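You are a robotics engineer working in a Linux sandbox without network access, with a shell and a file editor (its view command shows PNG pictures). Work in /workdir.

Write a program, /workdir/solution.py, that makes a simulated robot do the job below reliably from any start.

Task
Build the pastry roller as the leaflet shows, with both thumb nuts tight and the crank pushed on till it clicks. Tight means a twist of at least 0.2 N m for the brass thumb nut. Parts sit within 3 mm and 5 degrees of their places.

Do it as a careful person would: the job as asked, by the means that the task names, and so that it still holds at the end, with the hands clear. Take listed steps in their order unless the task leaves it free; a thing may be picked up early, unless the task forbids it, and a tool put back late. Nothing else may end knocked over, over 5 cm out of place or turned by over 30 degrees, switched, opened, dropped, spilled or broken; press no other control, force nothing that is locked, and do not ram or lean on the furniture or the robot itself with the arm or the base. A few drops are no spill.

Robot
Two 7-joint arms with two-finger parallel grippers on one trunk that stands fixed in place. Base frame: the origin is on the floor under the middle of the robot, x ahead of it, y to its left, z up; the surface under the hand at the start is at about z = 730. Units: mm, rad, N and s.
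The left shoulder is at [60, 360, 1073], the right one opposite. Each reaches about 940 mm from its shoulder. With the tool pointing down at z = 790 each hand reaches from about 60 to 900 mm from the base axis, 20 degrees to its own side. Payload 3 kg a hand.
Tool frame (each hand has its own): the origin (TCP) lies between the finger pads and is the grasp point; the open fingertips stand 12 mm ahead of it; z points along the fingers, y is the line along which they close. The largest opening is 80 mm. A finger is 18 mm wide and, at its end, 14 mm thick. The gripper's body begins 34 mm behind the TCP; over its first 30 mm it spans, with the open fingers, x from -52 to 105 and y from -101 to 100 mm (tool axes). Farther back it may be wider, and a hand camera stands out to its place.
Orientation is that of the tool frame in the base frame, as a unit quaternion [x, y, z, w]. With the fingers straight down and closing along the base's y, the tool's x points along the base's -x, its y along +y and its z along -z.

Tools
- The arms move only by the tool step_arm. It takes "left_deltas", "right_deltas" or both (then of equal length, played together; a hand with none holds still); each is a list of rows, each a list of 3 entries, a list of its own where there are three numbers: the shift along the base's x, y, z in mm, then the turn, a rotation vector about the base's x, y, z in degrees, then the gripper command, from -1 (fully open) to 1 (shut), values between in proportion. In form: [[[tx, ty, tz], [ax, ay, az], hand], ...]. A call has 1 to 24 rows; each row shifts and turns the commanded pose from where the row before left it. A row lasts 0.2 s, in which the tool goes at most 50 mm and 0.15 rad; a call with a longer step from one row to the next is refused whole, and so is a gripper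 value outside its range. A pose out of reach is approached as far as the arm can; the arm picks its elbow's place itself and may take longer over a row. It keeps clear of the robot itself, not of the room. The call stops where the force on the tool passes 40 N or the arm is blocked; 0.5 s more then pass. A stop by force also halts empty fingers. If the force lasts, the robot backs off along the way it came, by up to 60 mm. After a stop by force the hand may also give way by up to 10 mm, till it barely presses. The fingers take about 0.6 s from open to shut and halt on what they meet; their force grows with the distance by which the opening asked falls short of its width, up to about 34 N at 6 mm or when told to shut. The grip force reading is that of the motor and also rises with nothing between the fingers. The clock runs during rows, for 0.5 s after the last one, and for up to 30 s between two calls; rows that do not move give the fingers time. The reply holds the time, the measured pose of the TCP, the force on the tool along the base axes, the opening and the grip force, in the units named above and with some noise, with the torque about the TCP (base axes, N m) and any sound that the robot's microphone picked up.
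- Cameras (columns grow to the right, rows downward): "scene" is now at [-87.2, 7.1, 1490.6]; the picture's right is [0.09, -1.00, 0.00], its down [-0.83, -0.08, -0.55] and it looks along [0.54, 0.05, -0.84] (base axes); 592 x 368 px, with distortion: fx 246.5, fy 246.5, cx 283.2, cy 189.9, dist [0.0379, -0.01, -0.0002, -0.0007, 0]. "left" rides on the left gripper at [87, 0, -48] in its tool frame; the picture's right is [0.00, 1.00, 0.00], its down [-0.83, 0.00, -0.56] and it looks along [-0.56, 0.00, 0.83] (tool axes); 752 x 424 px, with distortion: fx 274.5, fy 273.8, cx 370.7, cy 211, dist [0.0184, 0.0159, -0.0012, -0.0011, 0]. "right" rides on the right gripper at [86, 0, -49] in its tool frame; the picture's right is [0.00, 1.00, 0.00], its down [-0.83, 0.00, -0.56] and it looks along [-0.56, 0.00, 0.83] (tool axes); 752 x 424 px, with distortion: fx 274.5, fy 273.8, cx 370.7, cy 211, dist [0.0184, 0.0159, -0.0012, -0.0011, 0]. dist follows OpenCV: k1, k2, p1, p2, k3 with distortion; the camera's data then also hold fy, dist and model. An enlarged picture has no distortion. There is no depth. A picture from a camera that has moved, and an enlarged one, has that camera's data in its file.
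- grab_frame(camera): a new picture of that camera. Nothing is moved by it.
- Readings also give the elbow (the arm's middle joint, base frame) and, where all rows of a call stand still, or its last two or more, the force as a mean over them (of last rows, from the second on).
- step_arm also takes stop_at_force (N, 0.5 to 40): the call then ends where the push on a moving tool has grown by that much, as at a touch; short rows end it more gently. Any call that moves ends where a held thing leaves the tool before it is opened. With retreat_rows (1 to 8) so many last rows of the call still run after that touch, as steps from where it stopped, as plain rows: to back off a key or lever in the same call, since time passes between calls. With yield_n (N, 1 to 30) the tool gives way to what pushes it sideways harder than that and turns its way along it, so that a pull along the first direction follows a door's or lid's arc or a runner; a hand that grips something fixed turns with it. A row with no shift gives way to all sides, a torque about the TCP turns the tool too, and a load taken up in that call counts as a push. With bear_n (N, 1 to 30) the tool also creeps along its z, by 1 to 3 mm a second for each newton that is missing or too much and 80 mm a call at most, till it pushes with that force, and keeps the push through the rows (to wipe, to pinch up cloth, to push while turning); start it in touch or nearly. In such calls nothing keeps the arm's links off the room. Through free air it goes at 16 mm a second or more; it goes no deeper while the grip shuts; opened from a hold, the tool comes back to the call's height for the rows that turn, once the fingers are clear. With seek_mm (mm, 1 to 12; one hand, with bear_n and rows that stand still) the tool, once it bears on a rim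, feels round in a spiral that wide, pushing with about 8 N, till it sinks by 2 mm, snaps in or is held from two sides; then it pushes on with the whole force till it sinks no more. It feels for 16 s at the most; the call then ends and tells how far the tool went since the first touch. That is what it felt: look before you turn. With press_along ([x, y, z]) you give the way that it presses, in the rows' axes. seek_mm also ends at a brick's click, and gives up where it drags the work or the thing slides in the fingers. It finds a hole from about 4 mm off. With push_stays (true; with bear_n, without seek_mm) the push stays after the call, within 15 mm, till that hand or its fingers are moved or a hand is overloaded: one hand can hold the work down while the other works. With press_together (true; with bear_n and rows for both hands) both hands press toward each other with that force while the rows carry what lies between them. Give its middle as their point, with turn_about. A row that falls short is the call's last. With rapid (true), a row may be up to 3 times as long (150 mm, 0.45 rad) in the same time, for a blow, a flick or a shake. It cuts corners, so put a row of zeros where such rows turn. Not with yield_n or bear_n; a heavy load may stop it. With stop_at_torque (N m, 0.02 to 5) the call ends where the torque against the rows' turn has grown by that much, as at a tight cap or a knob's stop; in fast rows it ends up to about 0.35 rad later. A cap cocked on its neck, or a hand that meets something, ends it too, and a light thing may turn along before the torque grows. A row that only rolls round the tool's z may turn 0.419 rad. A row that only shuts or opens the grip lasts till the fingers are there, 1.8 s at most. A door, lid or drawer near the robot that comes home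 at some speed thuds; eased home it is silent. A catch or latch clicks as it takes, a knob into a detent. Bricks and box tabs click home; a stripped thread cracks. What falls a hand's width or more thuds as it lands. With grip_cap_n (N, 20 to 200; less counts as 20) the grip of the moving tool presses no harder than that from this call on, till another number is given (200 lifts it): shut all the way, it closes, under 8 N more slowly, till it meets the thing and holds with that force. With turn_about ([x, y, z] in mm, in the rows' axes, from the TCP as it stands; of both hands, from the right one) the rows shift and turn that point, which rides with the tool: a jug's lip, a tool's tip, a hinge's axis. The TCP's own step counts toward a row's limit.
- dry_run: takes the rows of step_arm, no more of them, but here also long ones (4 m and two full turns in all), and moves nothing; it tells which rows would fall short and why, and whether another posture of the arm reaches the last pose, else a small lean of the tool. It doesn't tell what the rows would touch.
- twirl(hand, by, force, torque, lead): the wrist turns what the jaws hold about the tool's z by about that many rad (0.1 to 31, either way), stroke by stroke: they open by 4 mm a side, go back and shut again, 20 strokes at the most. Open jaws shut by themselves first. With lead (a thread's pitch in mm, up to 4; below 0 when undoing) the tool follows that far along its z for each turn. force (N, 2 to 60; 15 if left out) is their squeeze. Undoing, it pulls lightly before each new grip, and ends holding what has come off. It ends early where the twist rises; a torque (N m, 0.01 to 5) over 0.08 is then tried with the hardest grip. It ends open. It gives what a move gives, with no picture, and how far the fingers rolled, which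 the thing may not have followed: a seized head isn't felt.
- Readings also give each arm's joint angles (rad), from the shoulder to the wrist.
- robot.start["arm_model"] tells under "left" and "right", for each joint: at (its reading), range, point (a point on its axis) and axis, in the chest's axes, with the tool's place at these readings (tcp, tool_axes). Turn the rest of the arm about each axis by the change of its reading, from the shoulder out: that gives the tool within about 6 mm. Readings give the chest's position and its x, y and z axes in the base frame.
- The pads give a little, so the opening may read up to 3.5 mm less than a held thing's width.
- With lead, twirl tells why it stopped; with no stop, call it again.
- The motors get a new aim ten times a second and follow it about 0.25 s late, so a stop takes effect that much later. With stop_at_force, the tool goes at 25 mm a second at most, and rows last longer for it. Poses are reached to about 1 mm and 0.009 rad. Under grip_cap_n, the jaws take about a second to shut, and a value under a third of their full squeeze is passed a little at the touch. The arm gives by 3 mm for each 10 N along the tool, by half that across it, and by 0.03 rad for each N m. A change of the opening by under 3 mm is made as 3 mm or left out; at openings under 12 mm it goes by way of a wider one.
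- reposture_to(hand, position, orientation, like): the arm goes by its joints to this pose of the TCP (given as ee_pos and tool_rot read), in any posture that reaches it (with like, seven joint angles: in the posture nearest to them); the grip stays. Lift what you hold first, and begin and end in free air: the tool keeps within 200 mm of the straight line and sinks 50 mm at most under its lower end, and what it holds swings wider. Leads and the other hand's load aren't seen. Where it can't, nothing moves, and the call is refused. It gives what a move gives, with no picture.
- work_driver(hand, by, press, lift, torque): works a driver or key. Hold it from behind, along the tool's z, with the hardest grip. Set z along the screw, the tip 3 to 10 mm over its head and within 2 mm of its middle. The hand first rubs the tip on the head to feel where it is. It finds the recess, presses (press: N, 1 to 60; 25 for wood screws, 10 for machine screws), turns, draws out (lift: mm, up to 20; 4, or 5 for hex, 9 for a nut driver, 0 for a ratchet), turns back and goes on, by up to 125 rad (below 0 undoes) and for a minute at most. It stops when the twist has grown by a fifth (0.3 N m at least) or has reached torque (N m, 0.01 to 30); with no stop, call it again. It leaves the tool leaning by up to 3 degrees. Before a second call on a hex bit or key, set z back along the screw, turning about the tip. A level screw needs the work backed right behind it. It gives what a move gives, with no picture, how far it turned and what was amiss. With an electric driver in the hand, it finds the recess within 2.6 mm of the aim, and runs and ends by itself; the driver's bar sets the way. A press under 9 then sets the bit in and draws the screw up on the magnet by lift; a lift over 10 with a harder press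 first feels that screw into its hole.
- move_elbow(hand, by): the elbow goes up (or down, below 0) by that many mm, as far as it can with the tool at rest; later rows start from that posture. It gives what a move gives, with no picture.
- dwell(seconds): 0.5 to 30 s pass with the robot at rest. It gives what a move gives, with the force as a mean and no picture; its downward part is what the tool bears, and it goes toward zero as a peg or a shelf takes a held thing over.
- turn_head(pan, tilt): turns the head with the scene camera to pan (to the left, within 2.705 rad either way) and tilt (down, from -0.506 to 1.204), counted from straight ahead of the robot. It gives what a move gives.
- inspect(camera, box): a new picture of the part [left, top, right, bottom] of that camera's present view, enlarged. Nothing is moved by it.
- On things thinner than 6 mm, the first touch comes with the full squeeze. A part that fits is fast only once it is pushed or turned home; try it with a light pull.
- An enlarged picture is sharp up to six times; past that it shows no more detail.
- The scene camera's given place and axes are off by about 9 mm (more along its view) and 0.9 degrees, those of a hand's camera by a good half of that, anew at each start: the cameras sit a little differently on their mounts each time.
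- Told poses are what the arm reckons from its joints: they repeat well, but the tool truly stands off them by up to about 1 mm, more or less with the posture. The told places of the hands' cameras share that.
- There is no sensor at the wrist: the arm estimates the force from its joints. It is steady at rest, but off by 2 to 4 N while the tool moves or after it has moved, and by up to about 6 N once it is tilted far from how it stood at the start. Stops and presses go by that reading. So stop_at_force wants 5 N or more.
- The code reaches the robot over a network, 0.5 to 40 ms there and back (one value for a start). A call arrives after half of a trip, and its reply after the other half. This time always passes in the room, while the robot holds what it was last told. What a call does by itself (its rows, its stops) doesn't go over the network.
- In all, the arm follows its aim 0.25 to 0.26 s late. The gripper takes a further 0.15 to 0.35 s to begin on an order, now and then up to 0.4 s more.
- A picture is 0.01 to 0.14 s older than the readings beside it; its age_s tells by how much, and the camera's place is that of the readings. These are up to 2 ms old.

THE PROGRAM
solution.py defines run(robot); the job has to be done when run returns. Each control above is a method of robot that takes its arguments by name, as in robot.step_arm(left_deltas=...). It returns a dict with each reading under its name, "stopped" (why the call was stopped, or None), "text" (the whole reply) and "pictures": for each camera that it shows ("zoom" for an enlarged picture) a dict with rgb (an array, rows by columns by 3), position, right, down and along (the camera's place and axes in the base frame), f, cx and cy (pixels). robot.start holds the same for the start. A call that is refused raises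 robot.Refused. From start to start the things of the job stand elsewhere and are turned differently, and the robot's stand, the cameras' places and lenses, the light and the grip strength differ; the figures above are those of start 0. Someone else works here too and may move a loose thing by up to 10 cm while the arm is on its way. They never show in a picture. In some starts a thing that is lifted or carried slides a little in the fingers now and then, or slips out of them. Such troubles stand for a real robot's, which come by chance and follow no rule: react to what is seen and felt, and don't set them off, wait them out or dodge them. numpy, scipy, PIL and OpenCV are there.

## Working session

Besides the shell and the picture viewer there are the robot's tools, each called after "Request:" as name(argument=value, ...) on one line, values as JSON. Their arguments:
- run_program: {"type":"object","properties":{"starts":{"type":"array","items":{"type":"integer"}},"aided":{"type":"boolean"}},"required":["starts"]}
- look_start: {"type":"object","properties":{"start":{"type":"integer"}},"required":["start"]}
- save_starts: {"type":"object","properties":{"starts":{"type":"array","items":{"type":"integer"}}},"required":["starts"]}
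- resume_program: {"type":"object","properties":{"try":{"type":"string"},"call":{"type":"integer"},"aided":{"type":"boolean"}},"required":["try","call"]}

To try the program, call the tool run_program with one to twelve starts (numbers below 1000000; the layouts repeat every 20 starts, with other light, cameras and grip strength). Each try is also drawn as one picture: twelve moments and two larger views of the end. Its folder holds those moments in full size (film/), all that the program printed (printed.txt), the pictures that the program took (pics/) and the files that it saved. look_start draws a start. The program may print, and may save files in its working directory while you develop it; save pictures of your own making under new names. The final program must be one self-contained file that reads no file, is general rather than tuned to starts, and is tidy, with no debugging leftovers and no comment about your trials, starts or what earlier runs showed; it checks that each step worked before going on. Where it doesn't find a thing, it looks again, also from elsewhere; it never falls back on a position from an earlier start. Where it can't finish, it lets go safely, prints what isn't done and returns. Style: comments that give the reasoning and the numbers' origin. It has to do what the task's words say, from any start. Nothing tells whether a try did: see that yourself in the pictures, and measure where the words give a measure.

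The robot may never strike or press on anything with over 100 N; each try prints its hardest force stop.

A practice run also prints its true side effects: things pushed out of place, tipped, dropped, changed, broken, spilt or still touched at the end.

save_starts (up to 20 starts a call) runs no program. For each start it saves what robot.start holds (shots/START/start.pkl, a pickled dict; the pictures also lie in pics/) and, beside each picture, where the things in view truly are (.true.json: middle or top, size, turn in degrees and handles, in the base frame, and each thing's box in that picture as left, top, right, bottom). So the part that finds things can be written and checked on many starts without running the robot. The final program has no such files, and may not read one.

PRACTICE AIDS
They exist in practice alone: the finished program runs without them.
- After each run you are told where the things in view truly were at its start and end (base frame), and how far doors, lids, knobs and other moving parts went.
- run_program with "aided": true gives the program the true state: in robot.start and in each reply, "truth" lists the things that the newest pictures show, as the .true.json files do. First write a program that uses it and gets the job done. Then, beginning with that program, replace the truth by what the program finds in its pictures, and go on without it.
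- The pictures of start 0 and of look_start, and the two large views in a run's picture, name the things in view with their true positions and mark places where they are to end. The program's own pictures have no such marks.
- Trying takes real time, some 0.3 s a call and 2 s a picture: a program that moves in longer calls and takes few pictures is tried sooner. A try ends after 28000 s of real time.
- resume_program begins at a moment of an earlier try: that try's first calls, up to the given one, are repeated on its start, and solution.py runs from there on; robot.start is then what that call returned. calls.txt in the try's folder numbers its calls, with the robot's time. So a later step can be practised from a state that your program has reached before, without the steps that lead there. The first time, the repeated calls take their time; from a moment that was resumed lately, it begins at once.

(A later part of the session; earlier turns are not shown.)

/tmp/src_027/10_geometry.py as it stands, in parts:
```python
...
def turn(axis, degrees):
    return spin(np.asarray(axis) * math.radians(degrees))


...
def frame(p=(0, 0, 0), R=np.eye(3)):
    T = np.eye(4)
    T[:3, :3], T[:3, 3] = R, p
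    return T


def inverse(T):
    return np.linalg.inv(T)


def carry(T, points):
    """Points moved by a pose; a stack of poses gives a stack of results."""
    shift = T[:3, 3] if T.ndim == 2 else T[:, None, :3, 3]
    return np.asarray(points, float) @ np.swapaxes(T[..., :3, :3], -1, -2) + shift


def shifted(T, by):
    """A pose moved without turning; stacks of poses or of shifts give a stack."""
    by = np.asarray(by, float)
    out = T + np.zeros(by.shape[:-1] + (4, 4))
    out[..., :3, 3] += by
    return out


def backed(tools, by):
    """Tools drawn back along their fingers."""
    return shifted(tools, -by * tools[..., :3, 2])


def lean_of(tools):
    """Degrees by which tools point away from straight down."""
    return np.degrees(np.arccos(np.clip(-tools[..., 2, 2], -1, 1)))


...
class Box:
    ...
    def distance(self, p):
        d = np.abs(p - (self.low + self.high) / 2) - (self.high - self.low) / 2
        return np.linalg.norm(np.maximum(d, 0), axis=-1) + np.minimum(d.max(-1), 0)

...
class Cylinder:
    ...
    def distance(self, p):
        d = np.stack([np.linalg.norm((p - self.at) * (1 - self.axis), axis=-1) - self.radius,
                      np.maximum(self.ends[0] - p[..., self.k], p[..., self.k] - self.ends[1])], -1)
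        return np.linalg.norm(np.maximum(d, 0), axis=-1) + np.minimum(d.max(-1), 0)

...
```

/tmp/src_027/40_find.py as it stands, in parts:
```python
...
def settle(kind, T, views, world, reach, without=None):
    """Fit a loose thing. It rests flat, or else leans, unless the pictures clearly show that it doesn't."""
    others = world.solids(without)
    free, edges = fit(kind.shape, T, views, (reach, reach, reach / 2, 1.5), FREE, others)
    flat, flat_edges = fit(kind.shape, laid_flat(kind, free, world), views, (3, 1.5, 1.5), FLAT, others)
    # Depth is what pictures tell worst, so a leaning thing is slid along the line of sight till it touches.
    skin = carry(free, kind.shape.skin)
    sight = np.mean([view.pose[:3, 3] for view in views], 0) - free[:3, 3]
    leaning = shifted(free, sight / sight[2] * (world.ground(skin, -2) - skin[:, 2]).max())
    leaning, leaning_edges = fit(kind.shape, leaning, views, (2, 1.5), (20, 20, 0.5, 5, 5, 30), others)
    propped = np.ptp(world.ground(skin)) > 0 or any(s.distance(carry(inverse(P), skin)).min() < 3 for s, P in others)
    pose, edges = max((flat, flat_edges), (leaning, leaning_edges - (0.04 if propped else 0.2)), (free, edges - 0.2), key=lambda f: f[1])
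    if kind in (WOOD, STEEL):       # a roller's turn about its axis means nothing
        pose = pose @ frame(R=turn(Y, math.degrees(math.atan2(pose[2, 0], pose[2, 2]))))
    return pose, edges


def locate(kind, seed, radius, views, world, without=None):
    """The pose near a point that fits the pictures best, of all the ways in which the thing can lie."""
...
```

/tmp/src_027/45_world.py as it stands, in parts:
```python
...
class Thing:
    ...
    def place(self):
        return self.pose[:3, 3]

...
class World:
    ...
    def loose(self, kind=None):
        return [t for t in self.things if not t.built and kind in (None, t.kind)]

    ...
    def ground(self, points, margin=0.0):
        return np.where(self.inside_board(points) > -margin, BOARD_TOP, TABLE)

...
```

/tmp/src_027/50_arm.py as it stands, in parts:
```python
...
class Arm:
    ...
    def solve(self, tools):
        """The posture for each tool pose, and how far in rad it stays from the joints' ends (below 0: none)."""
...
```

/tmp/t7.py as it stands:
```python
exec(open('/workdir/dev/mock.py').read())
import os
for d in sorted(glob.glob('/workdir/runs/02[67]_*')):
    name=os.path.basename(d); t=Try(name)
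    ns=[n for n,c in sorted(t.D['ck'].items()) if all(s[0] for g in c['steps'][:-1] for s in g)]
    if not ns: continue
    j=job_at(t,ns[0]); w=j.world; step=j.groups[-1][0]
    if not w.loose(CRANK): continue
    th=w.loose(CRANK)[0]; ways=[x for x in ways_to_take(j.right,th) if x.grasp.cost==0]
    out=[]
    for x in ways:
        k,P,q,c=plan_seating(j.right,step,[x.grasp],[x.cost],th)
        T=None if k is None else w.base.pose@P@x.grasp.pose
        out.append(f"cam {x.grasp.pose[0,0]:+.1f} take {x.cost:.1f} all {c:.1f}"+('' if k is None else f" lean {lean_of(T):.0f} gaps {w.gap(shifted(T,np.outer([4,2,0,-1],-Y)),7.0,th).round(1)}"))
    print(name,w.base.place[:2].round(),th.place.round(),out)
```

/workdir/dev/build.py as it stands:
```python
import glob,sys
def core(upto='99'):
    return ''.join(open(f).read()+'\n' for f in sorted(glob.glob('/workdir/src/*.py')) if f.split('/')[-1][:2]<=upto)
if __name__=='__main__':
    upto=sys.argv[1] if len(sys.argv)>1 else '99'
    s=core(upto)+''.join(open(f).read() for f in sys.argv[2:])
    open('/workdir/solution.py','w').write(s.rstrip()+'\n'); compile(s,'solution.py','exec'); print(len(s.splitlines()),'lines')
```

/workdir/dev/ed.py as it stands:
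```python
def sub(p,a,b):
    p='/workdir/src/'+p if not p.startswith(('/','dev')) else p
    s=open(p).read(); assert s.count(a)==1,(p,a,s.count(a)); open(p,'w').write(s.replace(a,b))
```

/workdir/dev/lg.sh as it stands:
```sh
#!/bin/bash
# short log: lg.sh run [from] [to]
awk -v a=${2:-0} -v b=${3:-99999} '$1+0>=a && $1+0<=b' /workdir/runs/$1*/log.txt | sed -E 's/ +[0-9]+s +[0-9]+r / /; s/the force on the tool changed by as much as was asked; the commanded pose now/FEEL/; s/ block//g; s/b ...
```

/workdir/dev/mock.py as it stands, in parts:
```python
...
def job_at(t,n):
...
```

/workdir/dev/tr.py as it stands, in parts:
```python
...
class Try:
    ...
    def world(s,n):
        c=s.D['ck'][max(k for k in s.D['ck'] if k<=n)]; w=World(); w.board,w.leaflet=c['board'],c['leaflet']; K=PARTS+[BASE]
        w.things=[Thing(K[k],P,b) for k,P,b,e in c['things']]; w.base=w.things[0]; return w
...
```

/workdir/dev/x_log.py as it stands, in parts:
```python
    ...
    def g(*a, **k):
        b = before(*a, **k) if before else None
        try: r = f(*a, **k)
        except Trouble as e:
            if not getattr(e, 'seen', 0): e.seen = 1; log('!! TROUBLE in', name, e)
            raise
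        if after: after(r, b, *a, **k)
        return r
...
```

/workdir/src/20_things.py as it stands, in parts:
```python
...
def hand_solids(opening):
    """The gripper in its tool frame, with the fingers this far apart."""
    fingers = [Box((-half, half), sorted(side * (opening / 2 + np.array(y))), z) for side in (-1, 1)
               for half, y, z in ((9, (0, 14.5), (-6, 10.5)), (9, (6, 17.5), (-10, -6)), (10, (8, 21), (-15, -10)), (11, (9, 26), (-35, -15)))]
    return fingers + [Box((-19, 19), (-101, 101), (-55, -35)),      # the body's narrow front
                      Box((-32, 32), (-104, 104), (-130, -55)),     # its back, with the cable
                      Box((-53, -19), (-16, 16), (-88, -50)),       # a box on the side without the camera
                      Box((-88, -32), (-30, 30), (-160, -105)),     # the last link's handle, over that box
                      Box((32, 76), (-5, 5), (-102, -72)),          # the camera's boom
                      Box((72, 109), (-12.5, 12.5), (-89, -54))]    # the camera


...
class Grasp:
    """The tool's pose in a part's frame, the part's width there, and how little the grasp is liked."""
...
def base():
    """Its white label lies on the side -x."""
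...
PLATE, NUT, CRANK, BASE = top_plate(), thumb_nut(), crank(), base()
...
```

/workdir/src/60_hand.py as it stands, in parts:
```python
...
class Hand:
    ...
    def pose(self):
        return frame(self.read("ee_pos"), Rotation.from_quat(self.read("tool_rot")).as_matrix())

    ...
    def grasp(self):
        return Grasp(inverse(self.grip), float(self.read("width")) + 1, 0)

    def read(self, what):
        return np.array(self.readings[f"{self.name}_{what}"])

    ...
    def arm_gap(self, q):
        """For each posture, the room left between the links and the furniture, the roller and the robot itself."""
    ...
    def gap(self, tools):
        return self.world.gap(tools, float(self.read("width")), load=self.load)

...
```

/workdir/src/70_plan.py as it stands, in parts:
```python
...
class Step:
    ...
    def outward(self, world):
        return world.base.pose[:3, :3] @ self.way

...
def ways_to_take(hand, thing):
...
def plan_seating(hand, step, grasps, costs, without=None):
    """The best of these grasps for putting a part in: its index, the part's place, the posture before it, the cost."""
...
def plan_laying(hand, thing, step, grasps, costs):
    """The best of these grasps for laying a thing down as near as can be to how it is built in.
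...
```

```bash
cd /workdir; for s in 26 49 62 63 65 73 75; do echo "== $s"; n=$(grep -n "ckpt crank" runs/030_start$s/log.txt | head -1 | cut -d: -f2 | awk '{print $1}'); W=160 bash dev/lg.sh 030_start$s $n | grep -v -e ckpt -e ' press ' -e alone -e ' tip ' -e PEEK; done
```

```text
== 26
 460 plan crank [293.7 -308.1 748.1] right w 7 lean 30 cost 3.4 -> crank
 466 locate crank [293.7 -308.1 748.8] tilt 0 edges 0.60 [464, 466]
 466 plan crank [293.7 -308.1 748.8] right w 7 lean 30 cost 3.1 -> crank
 474 taken w 6.2 look edges 0.65
 480 load [-3.1 -0.1 0.4] [-0.1 -3.3 -0.2] edges 0.50 fits 106 w 6.2
 481 base [-2.5 -0. 0.2] [0.1 0.1 0.3] edges 0.60
 484 load [-0.5 0.1 -0.2] [-0.2 -0.1 -0.2] edges 0.53 fits 1 w 6.2
 484 slide_in True miss [1.1 1.1 0.3] F [-3. -0.9 -2.2]
 516 * before snap [-4.1 -14.6 -1.]
 516 * step_arm right snap [431.6 -101. 852.6] [-3.3 -14.9 -1.6] 
 553 sought crank [-0.7 0.6 1.8] edges 0.34 [553] hangs 9.8
 560 sought crank [1.5 0.7 1.9] edges 0.21 [558, 560] hangs 9.9
 560 !! TROUBLE in advance the crank isn't seen in its place
 560 end
== 49
 464 plan crank [544.7 -257.1 748.7] right w 7 lean 30 cost 3.1 -> crank
 469 locate crank [544.7 -256.7 748.2] tilt 0 edges 0.59 [467, 469]
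 469 plan crank [544.7 -256.7 748.2] right w 7 lean 30 cost 3.3 -> crank
 478 taken w 6.2 look edges 0.70
 483 load [0.9 -0.5 -0.4] [0.2 0.3 -0.2] edges 0.51 fits 106 w 6.2
 484 base [-1.5 1.6 -1.1] [-0.1 -0.1 0.2] edges 0.68
 487 load [-0.2 0. -0.2] [-0.2 -0.2 -0.1] edges 0.52 fits 1 w 6.2
 487 slide_in True miss [1.7 0.8 0.1] F [1. -2.9 2.]
 519 * before snap [-0.1 -12.1 1.1]
 519 * step_arm right snap [680.4 -50.6 850.1] [0.6 -13.3 0.9] 
 557 sought crank [-1.6 0.4 1.4] edges 0.48 [557] hangs 6.1
 558 sought crank [-1.7 0.2 1.3] edges 0.49 [558] hangs 6.5
 560 sought crank [-1.7 0.2 1.2] edges 0.48 [560] hangs 6.5
 562 sought crank [-1.7 0.2 1.2] edges 0.48 [562] hangs 6.2
 594 end
== 62
 474 plan crank [393.5 -307.8 748.8] right w 7 lean 30 cost 3.0 -> crank
 478 locate crank [393.4 -307.8 749.4] tilt 0 edges 0.59 [476, 478]
 478 plan crank [393.4 -307.8 749.4] right w 7 lean 30 cost 2.9 -> crank
 483 !! TROUBLE in take the crank doesn't lie as it did
 507 base [-1. -0.1 0.5] [0. 0.1 0.2] edges 0.62
 507 survey crank [402 -235 749]
 507 plan crank [401.6 -234.9 749.] right w 7 lean 30 cost 5.3 -> crank
 511 locate crank [401.2 -234.5 748.5] tilt 0 edges 0.48 [509, 511]
 511 plan crank [401.2 -234.5 748.5] right w 7 lean 30 cost 5.5 -> crank
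 520 taken w 6.3 look edges 0.66
 526 load [0.8 0.4 -2.2] [-0.1 -0.3 0.3] edges 0.52 fits 1 w 6.3
 527 base [0.3 -0.1 -0.3] [0.2 -0.2 0.1] edges 0.61
 530 load [-0.2 -0. 0.4] [-0.3 -0.1 -0.6] edges 0.55 fits 1 w 6.3
 530 slide_in True miss [3.9 1.4 0.5] F [0.7 -1.9 -5.]
 566 * before snap [0.6 17.8 -0.2]
 566 * step_arm left snap [525.2 101.6 831.9] [0.6 17.9 -0.2] 
 606 sought crank [-1.1 0.7 0.9] edges 0.53 [606] hangs 9.4
 607 sought crank [-1. 0.5 1.2] edges 0.43 [607] hangs 9.3
 609 sought crank [-1. 0.4 1.3] edges 0.44 [609] hangs 9.1
 611 sought crank [-1. 0.5 1.3] edges 0.44 [611] hangs 9.2
 642 end
== 63
 470 plan crank [344.3 -257.3 748.4] right w 7 lean 30 cost 3.2 -> crank
 475 locate crank [343.9 -257.7 748.6] tilt 0 edges 0.63 [472, 475]
 475 plan crank [343.9 -257.7 748.6] right w 7 lean 30 cost 3.0 -> crank
 483 taken w 6.6 look edges 0.65
 489 load [-0.3 0.1 -1.6] [0.5 -0. 0.1] edges 0.47 fits 106 w 6.6
 490 base [1.3 -1. 0.2] [0.1 -0.1 -0.] edges 0.58
 493 load [-0.1 0. -0.5] [-0. -0.7 -0.1] edges 0.48 fits 106 w 6.6
 493 slide_in True miss [0.7 0.8 0.2] F [-0.2 -0.2 -3.1]
 528 * before snap [-1.4 16.5 -1.3]
 528 * step_arm left snap [474.6 151. 832.1] [-1.3 17.2 -1.3] 
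 568 sought crank [-1.1 0.9 1.1] edges 0.54 [568] hangs 9.4
 569 sought crank [-1.1 0.9 1.1] edges 0.55 [569] hangs 9.6
 571 sought crank [-1.2 0.8 1.] edges 0.55 [571] hangs 9.5
 573 sought crank [-1.2 0.9 1.] edges 0.56 [573] hangs 9.5
 605 end
== 65
 418 plan crank [394.4 -258.8 749.4] right w 7 lean 30 cost 2.8 -> crank
 422 locate crank [395.2 -259. 749.] tilt 0 edges 0.60 [420, 422]
 422 plan crank [395.2 -259. 749.] right w 7 lean 30 cost 2.9 -> crank
 431 taken w 6.4 look edges 0.69
 437 load [0.7 0.5 -2.2] [0.5 -3.1 0.7] edges 0.45 fits 106 w 6.4
 438 base [2.8 -0.3 1.] [0.3 -0.4 0.1] edges 0.56
 440 * step_arm right stopped in row 13 (right hand): FEEL [529.8 -62.9 850.8] [-2.3 0.3 -2.2] 
 441 * step_arm right stopped in row 4 (right hand): it sank and bears again, or is held from two sides; the commanded pose is now t [528.3 -51.2 852.] [1.1 -0.
 443 load [0. 0.2 0.1] [0.4 -0. -0.2] edges 0.47 fits 106 w 6.4
 443 slide_in True miss [0.5 1.6 0.3] F [0.7 1.8 -1.2]
 474 * before snap [-2.3 -13.2 -1.5]
 474 * step_arm right snap [528.5 -49.8 851.7] [-3. -13.8 -0.9] 
 515 sought crank [-2.2 0.4 0.3] edges 0.58 [515] hangs 1.2
 516 sought crank [-2. 0.3 1.6] edges 0.44 [516] hangs 2.1
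 518 sought crank [-2.1 0.4 1.1] edges 0.49 [518] hangs 2.3
 520 sought crank [-2.2 0.6 0.8] edges 0.55 [520] hangs 2.1
 551 end
== 73
 407 plan crank [393.3 -309.1 749.6] right w 7 lean 30 cost 2.7 -> crank
 412 locate crank [393.9 -308.9 748.6] tilt 0 edges 0.56 [409, 412]
 412 plan crank [393.9 -308.9 748.6] right w 7 lean 30 cost 3.0 -> crank
 420 taken w 6.6 look edges 0.65
 426 load [-2.5 0.3 -6.7] [1.4 -4.9 0.5] edges 0.53 fits 106 w 6.6
 427 base [-0.4 0.1 0.3] [0.1 -0.1 -0.2] edges 0.57
 429 * step_arm right stopped in row 11 (right hand): FEEL [535.6 -117.2 848.9] [-2.1 -1.7 1.3] 
 430 * step_arm right stopped in row 4 (right hand): it sank and bears again, or is held from two sides; the commanded pose is now t [531.1 -101.9 850.8] [-2.6 
 432 load [0.3 0.1 0.] [0.3 0.3 0.] edges 0.53 fits 1 w 6.6
 432 slide_in False miss [3.3 4.3 0.4] F [-1.9 1.9 -1.2]
 433 !! TROUBLE in seat the crank doesn't go in as it is held
 442 * step_arm right stopped in row 11 (right hand): FEEL [488.8 -290. 760.1] [-0.2 1.6 2.7] 
 444 laid [462.2 -269.4 749.]
 444 plan crank [462.2 -269.4 749.] right w 7 lean 30 cost 2.9 -> crank
 449 locate crank [465.5 -269.8 749.1] tilt 0 edges 0.54 [447, 449]
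 449 plan crank [465.5 -269.8 749.1] right w 7 lean 30 cost 2.9 -> crank
 457 taken w 6.6 look edges 0.61
 463 load [-2.3 -0. -6.7] [0.9 -6.1 0.8] edges 0.53 fits 106 w 6.6
 464 base [0.1 0.3 -0.1] [0. -0. 0.] edges 0.58
 466 * step_arm right stopped in row 11 (right hand): FEEL [534.6 -117.2 849.2] [-0.3 -1. 0.2] 
 467 * step_arm right stopped in row 4 (right hand): it sank and bears again, or is held from two sides; the commanded pose is now t [530.4 -102. 850.7] [-1.4 -
 469 load [0.3 0.1 -0.4] [0.2 -0.1 0.2] edges 0.55 fits 1 w 6.6
 469 slide_in False miss [1.9 4.5 0.3] F [-2.3 0.8 -1.2]
 470 !! TROUBLE in seat the crank doesn't go in as it is held
 479 * step_arm right stopped in row 11 (right hand): FEEL [488.2 -290.7 760.8] [-1. 0.7 2.2] 
 481 laid [461.9 -269.9 749.]
 481 plan crank [461.9 -269.9 749.] right w 7 lean 30 cost 2.9 -> crank
 486 locate crank [465.4 -270.6 749.2] tilt 0 edges 0.58 [484, 486]
 486 plan crank [465.4 -270.6 749.2] right w 7 lean 30 cost 2.8 -> crank
 494 taken w 6.3 look edges 0.63
 500 load [-0. 0.3 -0.4] [0.6 -0.3 0.9] edges 0.52 fits 106 w 6.3
 501 base [-0.2 -0.1 0.2] [-0. -0. 0.1] edges 0.58
 504 load [-2.8 -0.3 -6.] [0.4 -7. -0.] edges 0.52 fits 106 w 6.3
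 504 slide_in False miss [0.8 6.5 0.3] F [-2.6 -1. -1.9]
 505 !! TROUBLE in seat the crank doesn't go in as it is held
 514 * step_arm right stopped in row 11 (right hand): FEEL [489.1 -290.3 762.9] [-1.5 1.2 1.9] 
 516 laid [462. -269.4 749.]
 516 plan crank [462. -269.4 749.] right w 7 lean 30 cost 2.9 -> crank
 521 locate crank [466.4 -270.1 748.8] tilt 0 edges 0.60 [519, 521]
 521 plan crank [466.4 -270.1 748.8] right w 7 lean 30 cost 3.0 -> crank
 529 taken w 6.3 look edges 0.62
 535 load [1.2 0.2 -1.9] [0.2 -0.7 0.9] edges 0.47 fits 106 w 6.3
 536 base [0.1 0.2 0.1] [0. 0. -0.1] edges 0.58
 539 load [-0. 0.1 0.7] [0. -0.1 0.1] edges 0.48 fits 106 w 6.3
 539 slide_in True miss [3.3 0.2 0.1] F [-2.7 -0.7 -2.7]
 577 * before snap [-1.3 -17.8 0.1]
 577 * step_arm right snap [531.4 -101.1 850.3] [-3.4 -17.3 0.3] 
 619 sought crank [0. 0.8 0.9] edges 0.50 [619] hangs 8.4
 620 sought crank [0.1 0.2 0.7] edges 0.52 [620] hangs 6.9
 622 sought crank [0. 0.3 0.8] edges 0.53 [622] hangs 7.4
 624 sought crank [0. 0.5 0.9] edges 0.52 [624] hangs 7.9
 659 end
== 75
 417 plan crank [394.8 -357.9 749.3] right w 7 lean 30 cost 2.9 -> crank
 422 locate crank [395.8 -358.2 749.2] tilt 0 edges 0.63 [420, 422]
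 422 plan crank [395.8 -358.2 749.2] right w 7 lean 30 cost 2.9 -> crank
 432 taken w 6.5 look edges 0.69
 437 load [0.4 0.3 0.1] [0.1 -1. 0.2] edges 0.51 fits 106 w 6.5
 438 base [1.2 -1.2 0.1] [-0.2 0.3 0.2] edges 0.57
 441 load [-0.4 0. 0.3] [-0.3 0. -0.6] edges 0.53 fits 1 w 6.5
 441 slide_in True miss [1.4 0.7 0.6] F [-0.8 -5. -2.9]
 465 * before snap [-2.4 -9.4 -3.5]
 465 * step_arm right snap [531.5 -151.3 852.4] [-2.4 -10.7 -2.8] 
 499 sought crank [-1.4 1.1 0.7] edges 0.59 [499] hangs 1.0
 500 sought crank [-1.6 1.1 0.6] edges 0.60 [500] hangs 0.9
 502 sought crank [-1.6 1.1 0.6] edges 0.59 [502] hangs 1.0
 504 sought crank [-1.6 1.1 0.6] edges 0.60 [504] hangs 0.9
 537 end
```

```bash
cd /workdir; export OMP_NUM_THREADS=1; python dev/tr.py 030_start73 426 426r 500 504
```

```text
(no output)
```

View /tmp/a.png

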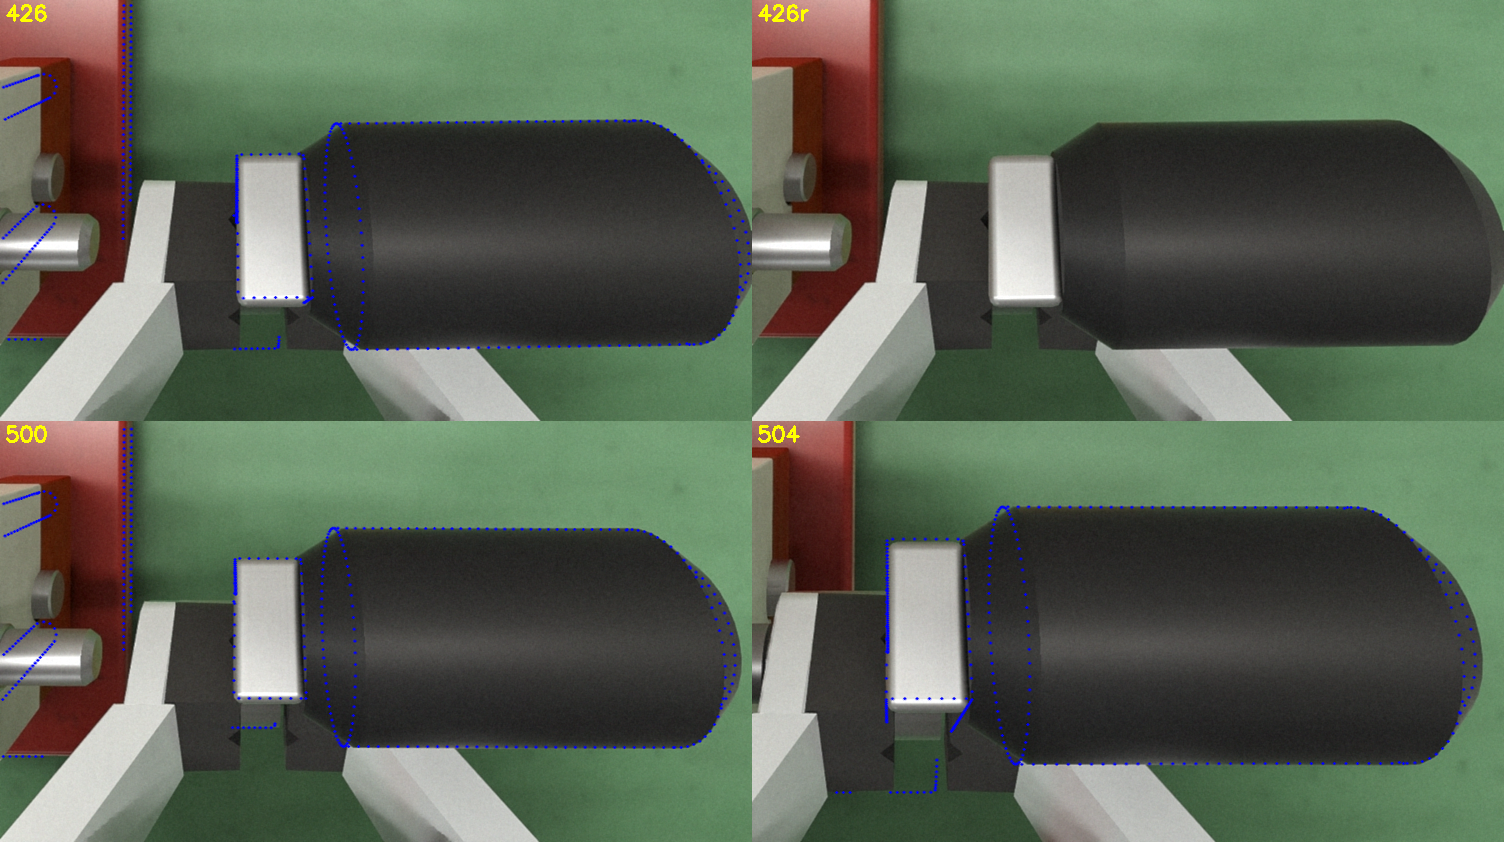

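```bash
cd /workdir; export OMP_NUM_THREADS=1; sed -i 's/(-6, 10.5))/(-6, 12))/' src/20_things.py; grep -n "(-6, 12)" src/20_things.py | cut -c1-80; cat > /tmp/t8.py <<'E'
exec(open('/workdir/dev/mock.py').read())
t=Try(sys.argv[1]); n=int(sys.argv[2]); kind=eval(sys.argv[3])
j=job_at(t,n); w=j.world
steps=[g for g in j.groups if g[0].kind is kind][0]; steps=[s for s in steps if not s.done]
th=w.loose(kind)[0]; print(th.pose)
for hand in j.hands:
    ways=ways_to_take(hand,th); print(hand.name,len(ways))
    rows=[]
    for x in ways:
        T=th.pose@x.grasp.pose
        up=(inverse(x.grasp.pose)[:3,:3]@Z)  # part's z in tool
        rows.append((x.grasp.width,round(float(lean_of(T))),round(float(lean_of(x.grasp.pose))),round(float(T[2,0]),1),round(float(x.grasp.pose[2,0]),1),x.grasp.pose[:3,3].round().tolist(),round(float(x.cost),1)))
    for r in sorted(rows,key=lambda r:r[2])[:25]: print(r)
    if ways:
        k,P,q,c=plan_laying(hand,th,steps[0],[x.grasp for x in ways],[x.cost for x in ways]); print(k,c,P)
E
python /tmp/t8.py 030_start67 249 SEAT
```

```text
11:               for half, y, z in ((9, (0, 14.5), (-6, 12)), (9, (6, 17.5), (-
[[  -0.     -0.86    0.5   526.21]
 [   0.     -0.5    -0.86 -226.24]
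 [   1.     -0.      0.    747.  ]
 [   0.      0.      0.      1.  ]]
left 31
(58, 10, 80, -0.2, 1.0, [10.0, 0.0, 0.0], 4.2)
(58, 10, 80, 0.2, -1.0, [10.0, 0.0, 0.0], 4.1)
(58, 10, 80, -0.2, 1.0, [10.0, 0.0, -10.0], 4.0)
(58, 10, 80, 0.2, -1.0, [10.0, 0.0, -10.0], 3.8)
(58, 0, 90, 0.0, 1.0, [10.0, 0.0, 0.0], 3.6)
(58, 0, 90, -0.0, -1.0, [10.0, 0.0, 0.0], 3.4)
(58, 0, 90, 0.0, 1.0, [10.0, 0.0, -10.0], 3.5)
(58, 0, 90, -0.0, -1.0, [10.0, 0.0, -10.0], 3.3)
(58, 0, 90, 0.0, 1.0, [10.0, 0.0, 10.0], 3.7)
(58, 0, 90, -0.0, -1.0, [10.0, 0.0, 10.0], 3.6)
(28, 10, 90, 0.2, -0.0, [10.0, -14.0, 0.0], 4.7)
(28, 0, 90, -0.0, 0.0, [10.0, -14.0, 0.0], 4.4)
(28, 0, 90, 0.0, -0.0, [10.0, -14.0, 0.0], 4.4)
(28, 10, 90, 0.2, 0.0, [10.0, -14.0, 0.0], 4.8)
(28, 10, 90, -0.2, 0.0, [10.0, -14.0, 0.0], 4.8)
(28, 20, 90, 0.3, 0.0, [10.0, -14.0, 0.0], 5.8)
(28, 30, 90, 0.5, 0.0, [10.0, -14.0, 0.0], 6.9)
(28, 20, 90, 0.3, -0.0, [10.0, 14.0, 0.0], 5.4)
(28, 10, 90, -0.2, 0.0, [10.0, 14.0, 0.0], 4.7)
(28, 10, 90, 0.2, -0.0, [10.0, 14.0, 0.0], 4.7)
(28, 0, 90, -0.0, 0.0, [10.0, 14.0, 0.0], 4.4)
(28, 0, 90, 0.0, -0.0, [10.0, 14.0, 0.0], 4.4)
(28, 10, 90, 0.2, 0.0, [10.0, 14.0, 0.0], 4.7)
(28, 10, 90, -0.2, 0.0, [10.0, 14.0, 0.0], 4.7)
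(28, 20, 90, 0.3, 0.0, [10.0, 14.0, 0.0], 5.4)
9 19.959522961660674 [[  -0.     -0.87    0.5   526.45]
 [   0.     -0.5    -0.87 -225.72]
 [   1.      0.      0.    747.34]
 [   0.      0.      0.      1.  ]]
right 30
(58, 10, 80, -0.2, 1.0, [10.0, 0.0, 0.0], 3.5)
(58, 10, 80, 0.2, -1.0, [10.0, 0.0, 0.0], 3.5)
(58, 10, 80, -0.2, 1.0, [10.0, 0.0, -10.0], 3.3)
(58, 10, 80, 0.2, -1.0, [10.0, 0.0, -10.0], 3.3)
(58, 0, 90, 0.0, 1.0, [10.0, 0.0, 0.0], 2.9)
(58, 0, 90, -0.0, -1.0, [10.0, 0.0, 0.0], 2.9)
(58, 0, 90, 0.0, 1.0, [10.0, 0.0, -10.0], 2.9)
(58, 0, 90, -0.0, -1.0, [10.0, 0.0, -10.0], 2.9)
(58, 0, 90, 0.0, 1.0, [10.0, 0.0, 10.0], 3.1)
(58, 0, 90, -0.0, -1.0, [10.0, 0.0, 10.0], 3.1)
(28, 10, 90, 0.2, -0.0, [10.0, -14.0, 0.0], 4.2)
(28, 0, 90, -0.0, 0.0, [10.0, -14.0, 0.0], 4.3)
(28, 0, 90, 0.0, -0.0, [10.0, -14.0, 0.0], 3.9)
(28, 10, 90, 0.2, 0.0, [10.0, -14.0, 0.0], 5.0)
(28, 10, 90, -0.2, 0.0, [10.0, -14.0, 0.0], 4.5)
(28, 20, 90, 0.3, 0.0, [10.0, -14.0, 0.0], 5.6)
(28, 20, 90, 0.3, -0.0, [10.0, 14.0, 0.0], 4.8)
(28, 10, 90, -0.2, 0.0, [10.0, 14.0, 0.0], 4.5)
(28, 10, 90, 0.2, -0.0, [10.0, 14.0, 0.0], 4.2)
(28, 0, 90, -0.0, 0.0, [10.0, 14.0, 0.0], 4.3)
(28, 0, 90, 0.0, -0.0, [10.0, 14.0, 0.0], 3.9)
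(28, 10, 90, 0.2, 0.0, [10.0, 14.0, 0.0], 4.8)
(28, 10, 90, -0.2, 0.0, [10.0, 14.0, 0.0], 4.3)
(28, 20, 90, 0.3, 0.0, [10.0, 14.0, 0.0], 5.3)
(58, 10, 100, 0.2, 1.0, [10.0, 0.0, 0.0], 3.6)
2 19.17128715956548 [[  -0.     -0.87    0.5   526.45]
 [   0.     -0.5    -0.87 -225.72]
 [   1.      0.      0.    747.34]
 [   0.      0.      0.      1.  ]]
```

```bash
cd /workdir; export OMP_NUM_THREADS=1; cat > /tmp/t9.py <<'E'
exec(open('/workdir/dev/mock.py').read())
t=Try(sys.argv[1]); n=int(sys.argv[2]); kind=eval(sys.argv[3])
j=job_at(t,n); w=j.world
th=w.loose(kind)[0]; hand=j.right
print([(x.kind.name,x.place.round()) for x in w.things]); print(w.board[:3,3],w.leaflet[:3,3])
for g in kind.grasps:
    if g.width==58 and g.pose[0,3]==10 and g.pose[2,3]==0:
        T=th.pose@g.pose
        if lean_of(T)<65:
            q,sl=hand.arm.solve(T[None])
            print(round(float(lean_of(T))),T[:3,2],round(T[2,0],1),[w.gap(backed(T[None],d),66,th).round(1) for d in (0,20,45)],sl.round(2),hand.arm_gap(q).round())
E
python /tmp/t9.py 030_start67 249 SEAT
```

```text
[('base', array([425., -44., 738.])), ('wooden roller', array([511., 212., 758.])), ('steel roller', array([422., 212., 757.])), ('top plate', array([297., 164., 738.])), ('crank', array([ 294., -359.,  749.])), ('white spacer block', array([301.,  25., 759.])), ('white spacer block', array([ 430., -256.,  758.])), ('black cover block', array([ 268., -454.,  751.])), ('black cover block', array([519., -58., 751.])), ('thumb nut', array([ 321., -225.,  748.])), ('thumb nut', array([ 236., -184.,  748.])), ('bronze seat block', array([425.,  26., 768.])), ('bronze seat block', array([ 526., -226.,  747.]))]
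[394.95 -63.35 737.78] [631.79 -34.12 740.83]
60 [-0.44  0.75 -0.5 ] -0.9 [array([-48.4]), array([-30.4]), array([-17.9])] [0.9] [33.]
60 [-0.44  0.75 -0.5 ] 0.9 [array([-26.1]), array([-21.]), array([-12.1])] [0.9] [33.]
50 [-0.38  0.66 -0.64] -0.8 [array([-26.]), array([-15.8]), array([-16.1])] [0.94] [20.]
50 [-0.38  0.66 -0.64] 0.8 [array([-26.]), array([-15.8]), array([-16.1])] [0.94] [20.]
40 [-0.32  0.56 -0.77] -0.6 [array([-19.]), array([-17.8]), array([-6.])] [0.86] [22.]
40 [-0.32  0.56 -0.77] 0.6 [array([-19.]), array([-17.8]), array([-6.])] [0.86] [22.]
30 [-0.25  0.43 -0.87] -0.5 [array([-11.5]), array([-7.7]), array([-3.])] [0.78] [41.]
30 [-0.25  0.43 -0.87] 0.5 [array([-11.5]), array([-7.7]), array([-3.])] [0.78] [41.]
20 [-0.17  0.3  -0.94] -0.3 [array([-3.6]), array([2.5]), array([10.2])] [0.72] [60.]
20 [-0.17  0.3  -0.94] 0.3 [array([-3.6]), array([2.5]), array([10.2])] [0.72] [60.]
10 [-0.09  0.15 -0.98] -0.2 [array([4.4]), array([12.7]), array([23.1])] [0.67] [51.]
10 [-0.09  0.15 -0.98] 0.2 [array([4.4]), array([12.7]), array([23.1])] [0.67] [51.]
0 [ 0. -0. -1.] 0.0 [array([7.]), array([21.]), array([25.])] [0.63] [33.]
0 [ 0. -0. -1.] -0.0 [array([7.]), array([21.]), array([24.9])] [0.63] [33.]
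10 [ 0.09 -0.15 -0.98] 0.2 [array([5.6]), array([23.8]), array([25.])] [0.62] [16.]
10 [ 0.09 -0.15 -0.98] -0.2 [array([5.6]), array([8.]), array([3.8])] [0.54] [16.]
20 [ 0.17 -0.3  -0.94] 0.3 [array([-1.8]), array([-1.8]), array([-1.8])] [0.61] [-2.]
20 [ 0.17 -0.3  -0.94] -0.3 [array([1.4]), array([-2.3]), array([-2.9])] [0.4] [-2.]
30 [ 0.25 -0.43 -0.87] 0.5 [array([-15.]), array([-19.8]), array([-19.8])] [0.61] [-23.]
30 [ 0.25 -0.43 -0.87] -0.5 [array([-2.3]), array([-3.]), array([-3.])] [0.31] [-23.]
40 [ 0.32 -0.56 -0.77] 0.6 [array([-20.4]), array([-20.4]), array([-14.5])] [0.63] [-39.]
40 [ 0.32 -0.56 -0.77] -0.6 [array([-9.7]), array([-5.5]), array([-3.])] [0.22] [-39.]
50 [ 0.38 -0.66 -0.64] 0.8 [array([-20.5]), array([-16.5]), array([-14.])] [0.66] [-49.]
50 [ 0.38 -0.66 -0.64] -0.8 [array([-29.8]), array([-16.9]), array([-0.9])] [0.12] [-49.]
60 [ 0.44 -0.75 -0.5 ] 0.9 [array([-4.7]), array([-11.5]), array([-23.4])] [0.52] [-57.]
60 [ 0.44 -0.75 -0.5 ] -0.9 [array([-48.4]), array([-38.4]), array([-25.9])] [0.03] [-57.]
```

```bash
cd /workdir; export OMP_NUM_THREADS=1; cat > /tmp/e1.py <<'E'
exec(open('/workdir/dev/ed.py').read())
sub('40_find.py','''        pose = pose @ frame(R=turn(Y, math.degrees(math.atan2(pose[2, 0], pose[2, 2]))))
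    return pose, edges
''','''        pose = pose @ frame(R=turn(Y, math.degrees(math.atan2(pose[2, 0], pose[2, 2]))))
    # Nothing lies in the board, whatever the pictures say.
    skin = carry(pose, kind.shape.skin)
    return shifted(pose, max((world.ground(skin, -2) - skin[:, 2]).max(), 0) * Z), edges
''')
E
cat dev/ed.py; python /tmp/e1.py; sed -i 's/th=w.loose(CRANK)\[0\];/th=w.loose(CRANK)[0]; th.pose[2,3]+=max(0,(w.ground(th.skin,-2)-th.skin[:,2]).max());/; s/02\[67\]_/0[23][670]_/' /tmp/t7.py; python /tmp/t7.py
```

```text
def sub(p,a,b):
    p='/workdir/src/'+p if not p.startswith(('/','dev')) else p
    s=open(p).read(); assert s.count(a)==1,(p,a,s.count(a)); open(p,'w').write(s.replace(a,b))
026_start48 [475.   7.] [ 343. -309.  749.] ['cam +0.9 take 3.5 all 8.8 lean 35 gaps [3.5 3.4 2.3 1.5]']
026_start49 [675.  56.] [ 544. -260.  749.] ['cam +0.9 take 4.9 all 8.7 lean 35 gaps [3.5 3.4 2.3 1.5]']
026_start50 [575.  55.] [ 444. -259.  750.] ['cam +0.9 take 3.2 all 7.1 lean 35 gaps [3.5 3.4 2.3 1.5]']
026_start52 [424.  57.] [ 293. -258.  749.] ['cam +0.9 take 3.6 all 8.6 lean 35 gaps [3.5 3.4 2.3 1.5]']
026_start57 [424. -44.] [ 292. -359.  750.] ['cam +0.9 take 3.2 all 8.9 lean 34 gaps [3.5 3.4 2.3 1.5]']
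026_start58 [475.  58.] [ 345. -258.  749.] ['cam +0.9 take 3.5 all 8.4 lean 35 gaps [3.5 3.4 2.3 1.5]']
026_start59 [625.   6.] [ 494. -309.  749.] ['cam +0.9 take 3.5 all 7.4 lean 35 gaps [3.5 3.4 2.3 1.5]']
026_start60 [425.  58.] [ 295. -260.  749.] ['cam +0.9 take 3.6 all 8.6 lean 35 gaps [3.5 3.4 2.3 1.5]']
026_start64 [418.  -1.] [ 293. -308.  749.] ['cam +0.9 take 3.7 all 8.9 lean 35 gaps [3.4 3.3 2.3 1.5]']
027_start61 [523.   6.] [ 393. -308.  749.] ['cam +0.9 take 3.2 all 8.3 lean 35 gaps [3.5 3.4 2.3 1.5]']
027_start62 [526.   7.] [ 394. -308.  749.] ['cam +0.9 take 3.4 all 7.5 lean 35 gaps [3.5 3.4 2.3 1.5]']
027_start63 [474.  57.] [ 343. -258.  749.] ['cam +0.9 take 3.4 all 8.3 lean 35 gaps [3.5 3.4 2.3 1.5]']
027_start65 [525.  56.] [ 394. -259.  750.] ['cam +0.9 take 3.0 all 7.0 lean 35 gaps [3.5 3.2 2.3 1.5]']
027_start66 [424.   7.] [ 294. -308.  749.] ['cam +0.9 take 3.6 all 9.0 lean 35 gaps [3.5 3.4 2.3 1.5]']
027_start67 [425. -43.] [ 295. -359.  749.] ['cam +0.9 take 3.6 all 9.5 lean 35 gaps [3.5 3.4 2.2 1.3]']
027_start73 [524.   6.] [ 393. -309.  750.] ['cam +0.9 take 3.2 all 7.2 lean 35 gaps [3.5 3.4 2.3 1.5]']
027_start74 [424. -44.] [ 294. -358.  749.] ['cam +0.9 take 3.5 all 9.4 lean 35 gaps [3.5 3.4 2.3 1.5]']
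027_start75 [524. -43.] [ 396. -357.  749.] ['cam +0.9 take 3.4 all 7.6 lean 35 gaps [3.5 3.4 2.3 1.5]']
030_start26 [425.   6.] [ 294. -308.  749.] ['cam +0.9 take 3.6 all 9.0 lean 35 gaps [3.5 3.4 2.3 1.5]']
030_start49 [676.  56.] [ 545. -257.  749.] ['cam +0.9 take 3.6 all 7.4 lean 35 gaps [3.5 3.4 2.3 1.5]']
030_start62 [524.   7.] [ 393. -308.  749.] ['cam +0.9 take 3.5 all 8.5 lean 35 gaps [3.5 3.4 2.3 1.5]']
030_start63 [473.  58.] [ 344. -257.  749.] ['cam +0.9 take 3.5 all 8.4 lean 35 gaps [3.5 3.4 2.3 1.5]']
030_start65 [522.  56.] [ 394. -259.  749.] ['cam +0.9 take 3.3 all 7.2 lean 35 gaps [3.5 3.4 2.3 1.5]']
030_start73 [524.   6.] [ 393. -309.  750.] ['cam +0.9 take 3.1 all 7.2 lean 35 gaps [3.5 3.4 2.3 1.5]']
030_start75 [524. -43.] [ 395. -358.  749.] ['cam +0.9 take 3.4 all 7.7 lean 35 gaps [3.5 3.4 2.3 1.5]']
```

```bash
cd /workdir; export OMP_NUM_THREADS=1; cat > /tmp/t10.py <<'E'
exec(open('/workdir/dev/mock.py').read())
t=Try('030_start62')
ns=[n for n,c in sorted(t.D['ck'].items()) if all(s[0] for g in c['steps'][:-1] for s in g)]
j=job_at(t,ns[0]); w=j.world; step=j.groups[-1][0]; th=w.loose(CRANK)[0]
g=[x for x in ways_to_take(j.right,th) if x.grasp.cost==0][0].grasp
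for dx,dz,a in [(0,0,0),(3,0,0),(-3,0,0),(0,3,0),(0,-3,0),(0,0,5),(0,0,-5),(-3,-3,0),(3,-3,0),(-3,3,0),(3,3,0)]:
    grip=frame((dx,0,dz),turn(Y,a))@inverse(g.pose); G=Grasp(inverse(grip),7.3,0)
    k,P,q,c=plan_seating(j.right,step,[G],[0],th)
    T=w.base.pose@step.places[1]@G.pose
    out=[]
    for d in (4,0):
        TT=shifted(T,d*step.outward(w)); best=min((s.distance(carry(inverse(TT),x.skin)).min().round(1),x.kind.name,i) for x in w.things if x is not th for i,s in enumerate(hand_solids(7.3)))
        out.append(best)
    print(dx,dz,a,round(c,1),out)
E
python /tmp/t10.py
```

```text
0 0 0 5.1 [(np.float64(2.9), 'top plate', 3), (np.float64(1.8), 'top plate', 2)]
3 0 0 inf [(np.float64(1.3), 'top plate', 3), (np.float64(1.0), 'top plate', 3)]
-3 0 0 3.8 [(np.float64(4.4), 'top plate', 3), (np.float64(2.7), 'top plate', 2)]
0 3 0 4.6 [(np.float64(4.8), 'top plate', 3), (np.float64(2.7), 'top plate', 2)]
0 -3 0 inf [(np.float64(1.3), 'top plate', 3), (np.float64(0.9), 'top plate', 3)]
0 0 5 3.1 [(np.float64(4.4), 'top plate', 3), (np.float64(2.0), 'top plate', 2)]
0 0 -5 6.5 [(np.float64(1.5), 'top plate', 3), (np.float64(1.3), 'top plate', 3)]
-3 -3 0 4.1 [(np.float64(2.2), 'top plate', 3), (np.float64(1.8), 'top plate', 2)]
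3 -3 0 inf [(np.float64(0.9), 'top plate', 3), (np.float64(-0.4), 'top plate', 3)]
-3 3 0 4.7 [(np.float64(6.7), 'top plate', 2), (np.float64(3.8), 'top plate', 2)]
3 3 0 5.0 [(np.float64(3.6), 'top plate', 3), (np.float64(1.9), 'top plate', 2)]
```

```bash
cd /workdir; for d in runs/02[6-9]_* runs/030_*; do grep -H "SLIP" $d/log.txt | sed -E 's/runs.//; s/.log.txt:/ /; s/ +[0-9]+s +[0-9]+r / /; s/ +/ /g' | cut -c1-150; done; echo; for d in runs/02[67]_* runs/030_*; do echo -n "$(basename $d): "; grep "TROUBLE" $d/log.txt | sed -E 's/.*TROUBLE in //' | grep -v -i crank | cut -c1-60 | sort | uniq -c | tr '\n' ';' | sed -E 's/ +/ /g'; echo; done
```

```text
026_start48 316 * SLIP reposture_to right top plate from [314.9 187.7 907. ] at [386.9 57.6 913.2] w 0.0
026_start48 713 * SLIP reposture_to right crank from [ 524.3 -287.7 798.2] at [ 524.3 -288.2 898.6] w 0.0
026_start48 766 * SLIP step_arm right crank from [ 494.3 -248.7 755.2] at [ 495. -256.9 787.4] w 0.0
026_start48 973 * SLIP reposture_to right crank from [ 475.3 -113.2 929.8] at [ 486.6 -148.8 972.4] w 0.0
026_start49 89 * SLIP reposture_to right bronze seat block from [ 563.3 -207. 906. ] at [ 608.9 -151.6 913. ] w 0.0
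026_start49 534 * SLIP reposture_to left thumb nut from [ 496.5 -149.7 902.2] at [616.3 26.9 904.9] w 0.0
026_start64 86 * SLIP reposture_to right bronze seat block from [543.5 -9.4 806.4] at [542.4 -9.7 907.1] w 0.0
027_start66 337 * SLIP reposture_to right thumb nut from [ 503.2 -312.5 801.9] at [ 503.3 -312.4 801.8] w 0.0
027_start66 433 * SLIP reposture_to left thumb nut from [ 352.6 -218.3 802.9] at [ 353.3 -219.4 895.9] w 0.0
027_start66 537 * SLIP step_arm right thumb nut from [ 523.4 -297.3 755.3] at [ 541.4 -283.2 794.4] w 0.0
027_start66 603 * SLIP step_arm right thumb nut from [ 446.1 -199.6 757. ] at [ 445.8 -199.8 786.1] w 0.0
027_start67 612 * SLIP reposture_to right crank from [ 477.3 -338.8 898.5] at [ 433.5 -176.2 926.9] w 0.0
027_start71 343 * SLIP reposture_to right thumb nut from [ 756.9 -362.8 902.9] at [ 743. -278.9 905.2] w 0.0
027_start71 407 * SLIP reposture_to right thumb nut from [ 435. -312.9 802.3] at [ 439.4 -313.5 850.2] w 0.0
027_start71 621 * SLIP reposture_to right thumb nut from [ 494.8 -172. 901. ] at [ 494.6 -173.6 919.6] w 0.0
027_start75 276 * SLIP reposture_to right black cover block from [ 569.3 -253.9 805.4] at [ 569.9 -253.8 905.8] w 0.0
030_start67 93 * SLIP reposture_to right bronze seat block from [ 516.6 -448.5 906.2] at [ 533.7 -194.3 912.9] w 0.0
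030_start67 151 * SLIP step_arm right bronze seat block from [ 392.4 -360.7 761.7] at [ 391.9 -360.9 798.6] w 0.0
030_start67 323 * SLIP step_arm right bronze seat block from [ 525.6 -225. 756.3] at [ 525.5 -224.2 801.7] w 39.5
030_start67 403 * SLIP step_arm right bronze seat block from [ 527.2 -225.6 787.7] at [ 526.9 -225.8 786.9] w 47.5

026_start48:  12 click_on the left hand can't back the roller; 1 examine the top plate isn't where it was; 1 seat the top plate has slipped out; 1 take the top plate doesn't lie as it did;
026_start49:  14 click_on the left hand can't back the roller; 1 seat the bronze seat block has slipped out; 1 seat the thumb nut has slipped out;
026_start50:  6 click_on the left hand can't back the roller; 1 take stopped in row 1 (right hand): the force on the tool pa;
026_start52:  13 click_on the left hand can't back the roller;
026_start57:  12 click_on the left hand can't back the roller;
026_start58:  12 click_on the left hand can't back the roller;
026_start59:  12 click_on the left hand can't back the roller;
026_start60:  13 click_on the left hand can't back the roller;
026_start64:  13 click_on the left hand can't back the roller; 1 seat the bronze seat block has slipped out; 1 seat the right bronze seat block doesn't go in as it is held; 1 take the bronze seat block doesn't lie as it did;
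027_start61:  1 take stopped in row 1 (right hand): the force on the tool pa;
027_start62:  1 take the thumb nut doesn't lie as it did;
027_start63: 
027_start65:  7 click_on the left hand didn't get where it was sent; 7 press the left hand didn't get where it was sent; 6 press the right hand didn't get where it was sent; 3 seat the right hand didn't get where it was sent;
027_start66:  2 seat the thumb nut has slipped out; 1 take the thumb nut doesn't lie as it did; 2 take the thumb nut has slipped out;
027_start67:  1 click_on the left hand didn't get where it was sent; 1 press the left hand didn't get where it was sent; 1 seat reposture_to was refused: it found no way there; nothin;
027_start71:  1 lay_down the thumb nut has slipped out; 2 seat the thumb nut has slipped out;
027_start73: 
027_start74: 
027_start75:  1 seat the black cover block has slipped out;
030_start26:  1 take the thumb nut doesn't lie as it did;
030_start49: 
030_start62:  1 advance the left bronze seat block isn't seen in its place;
030_start63:  1 take the top plate doesn't lie as it did;
030_start65: 
030_start67:  1 lay_down the bronze seat block has slipped out; 1 seat the bronze seat block has slipped out; 2 take the bronze seat block has slipped out;
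030_start73: 
030_start75: 
```

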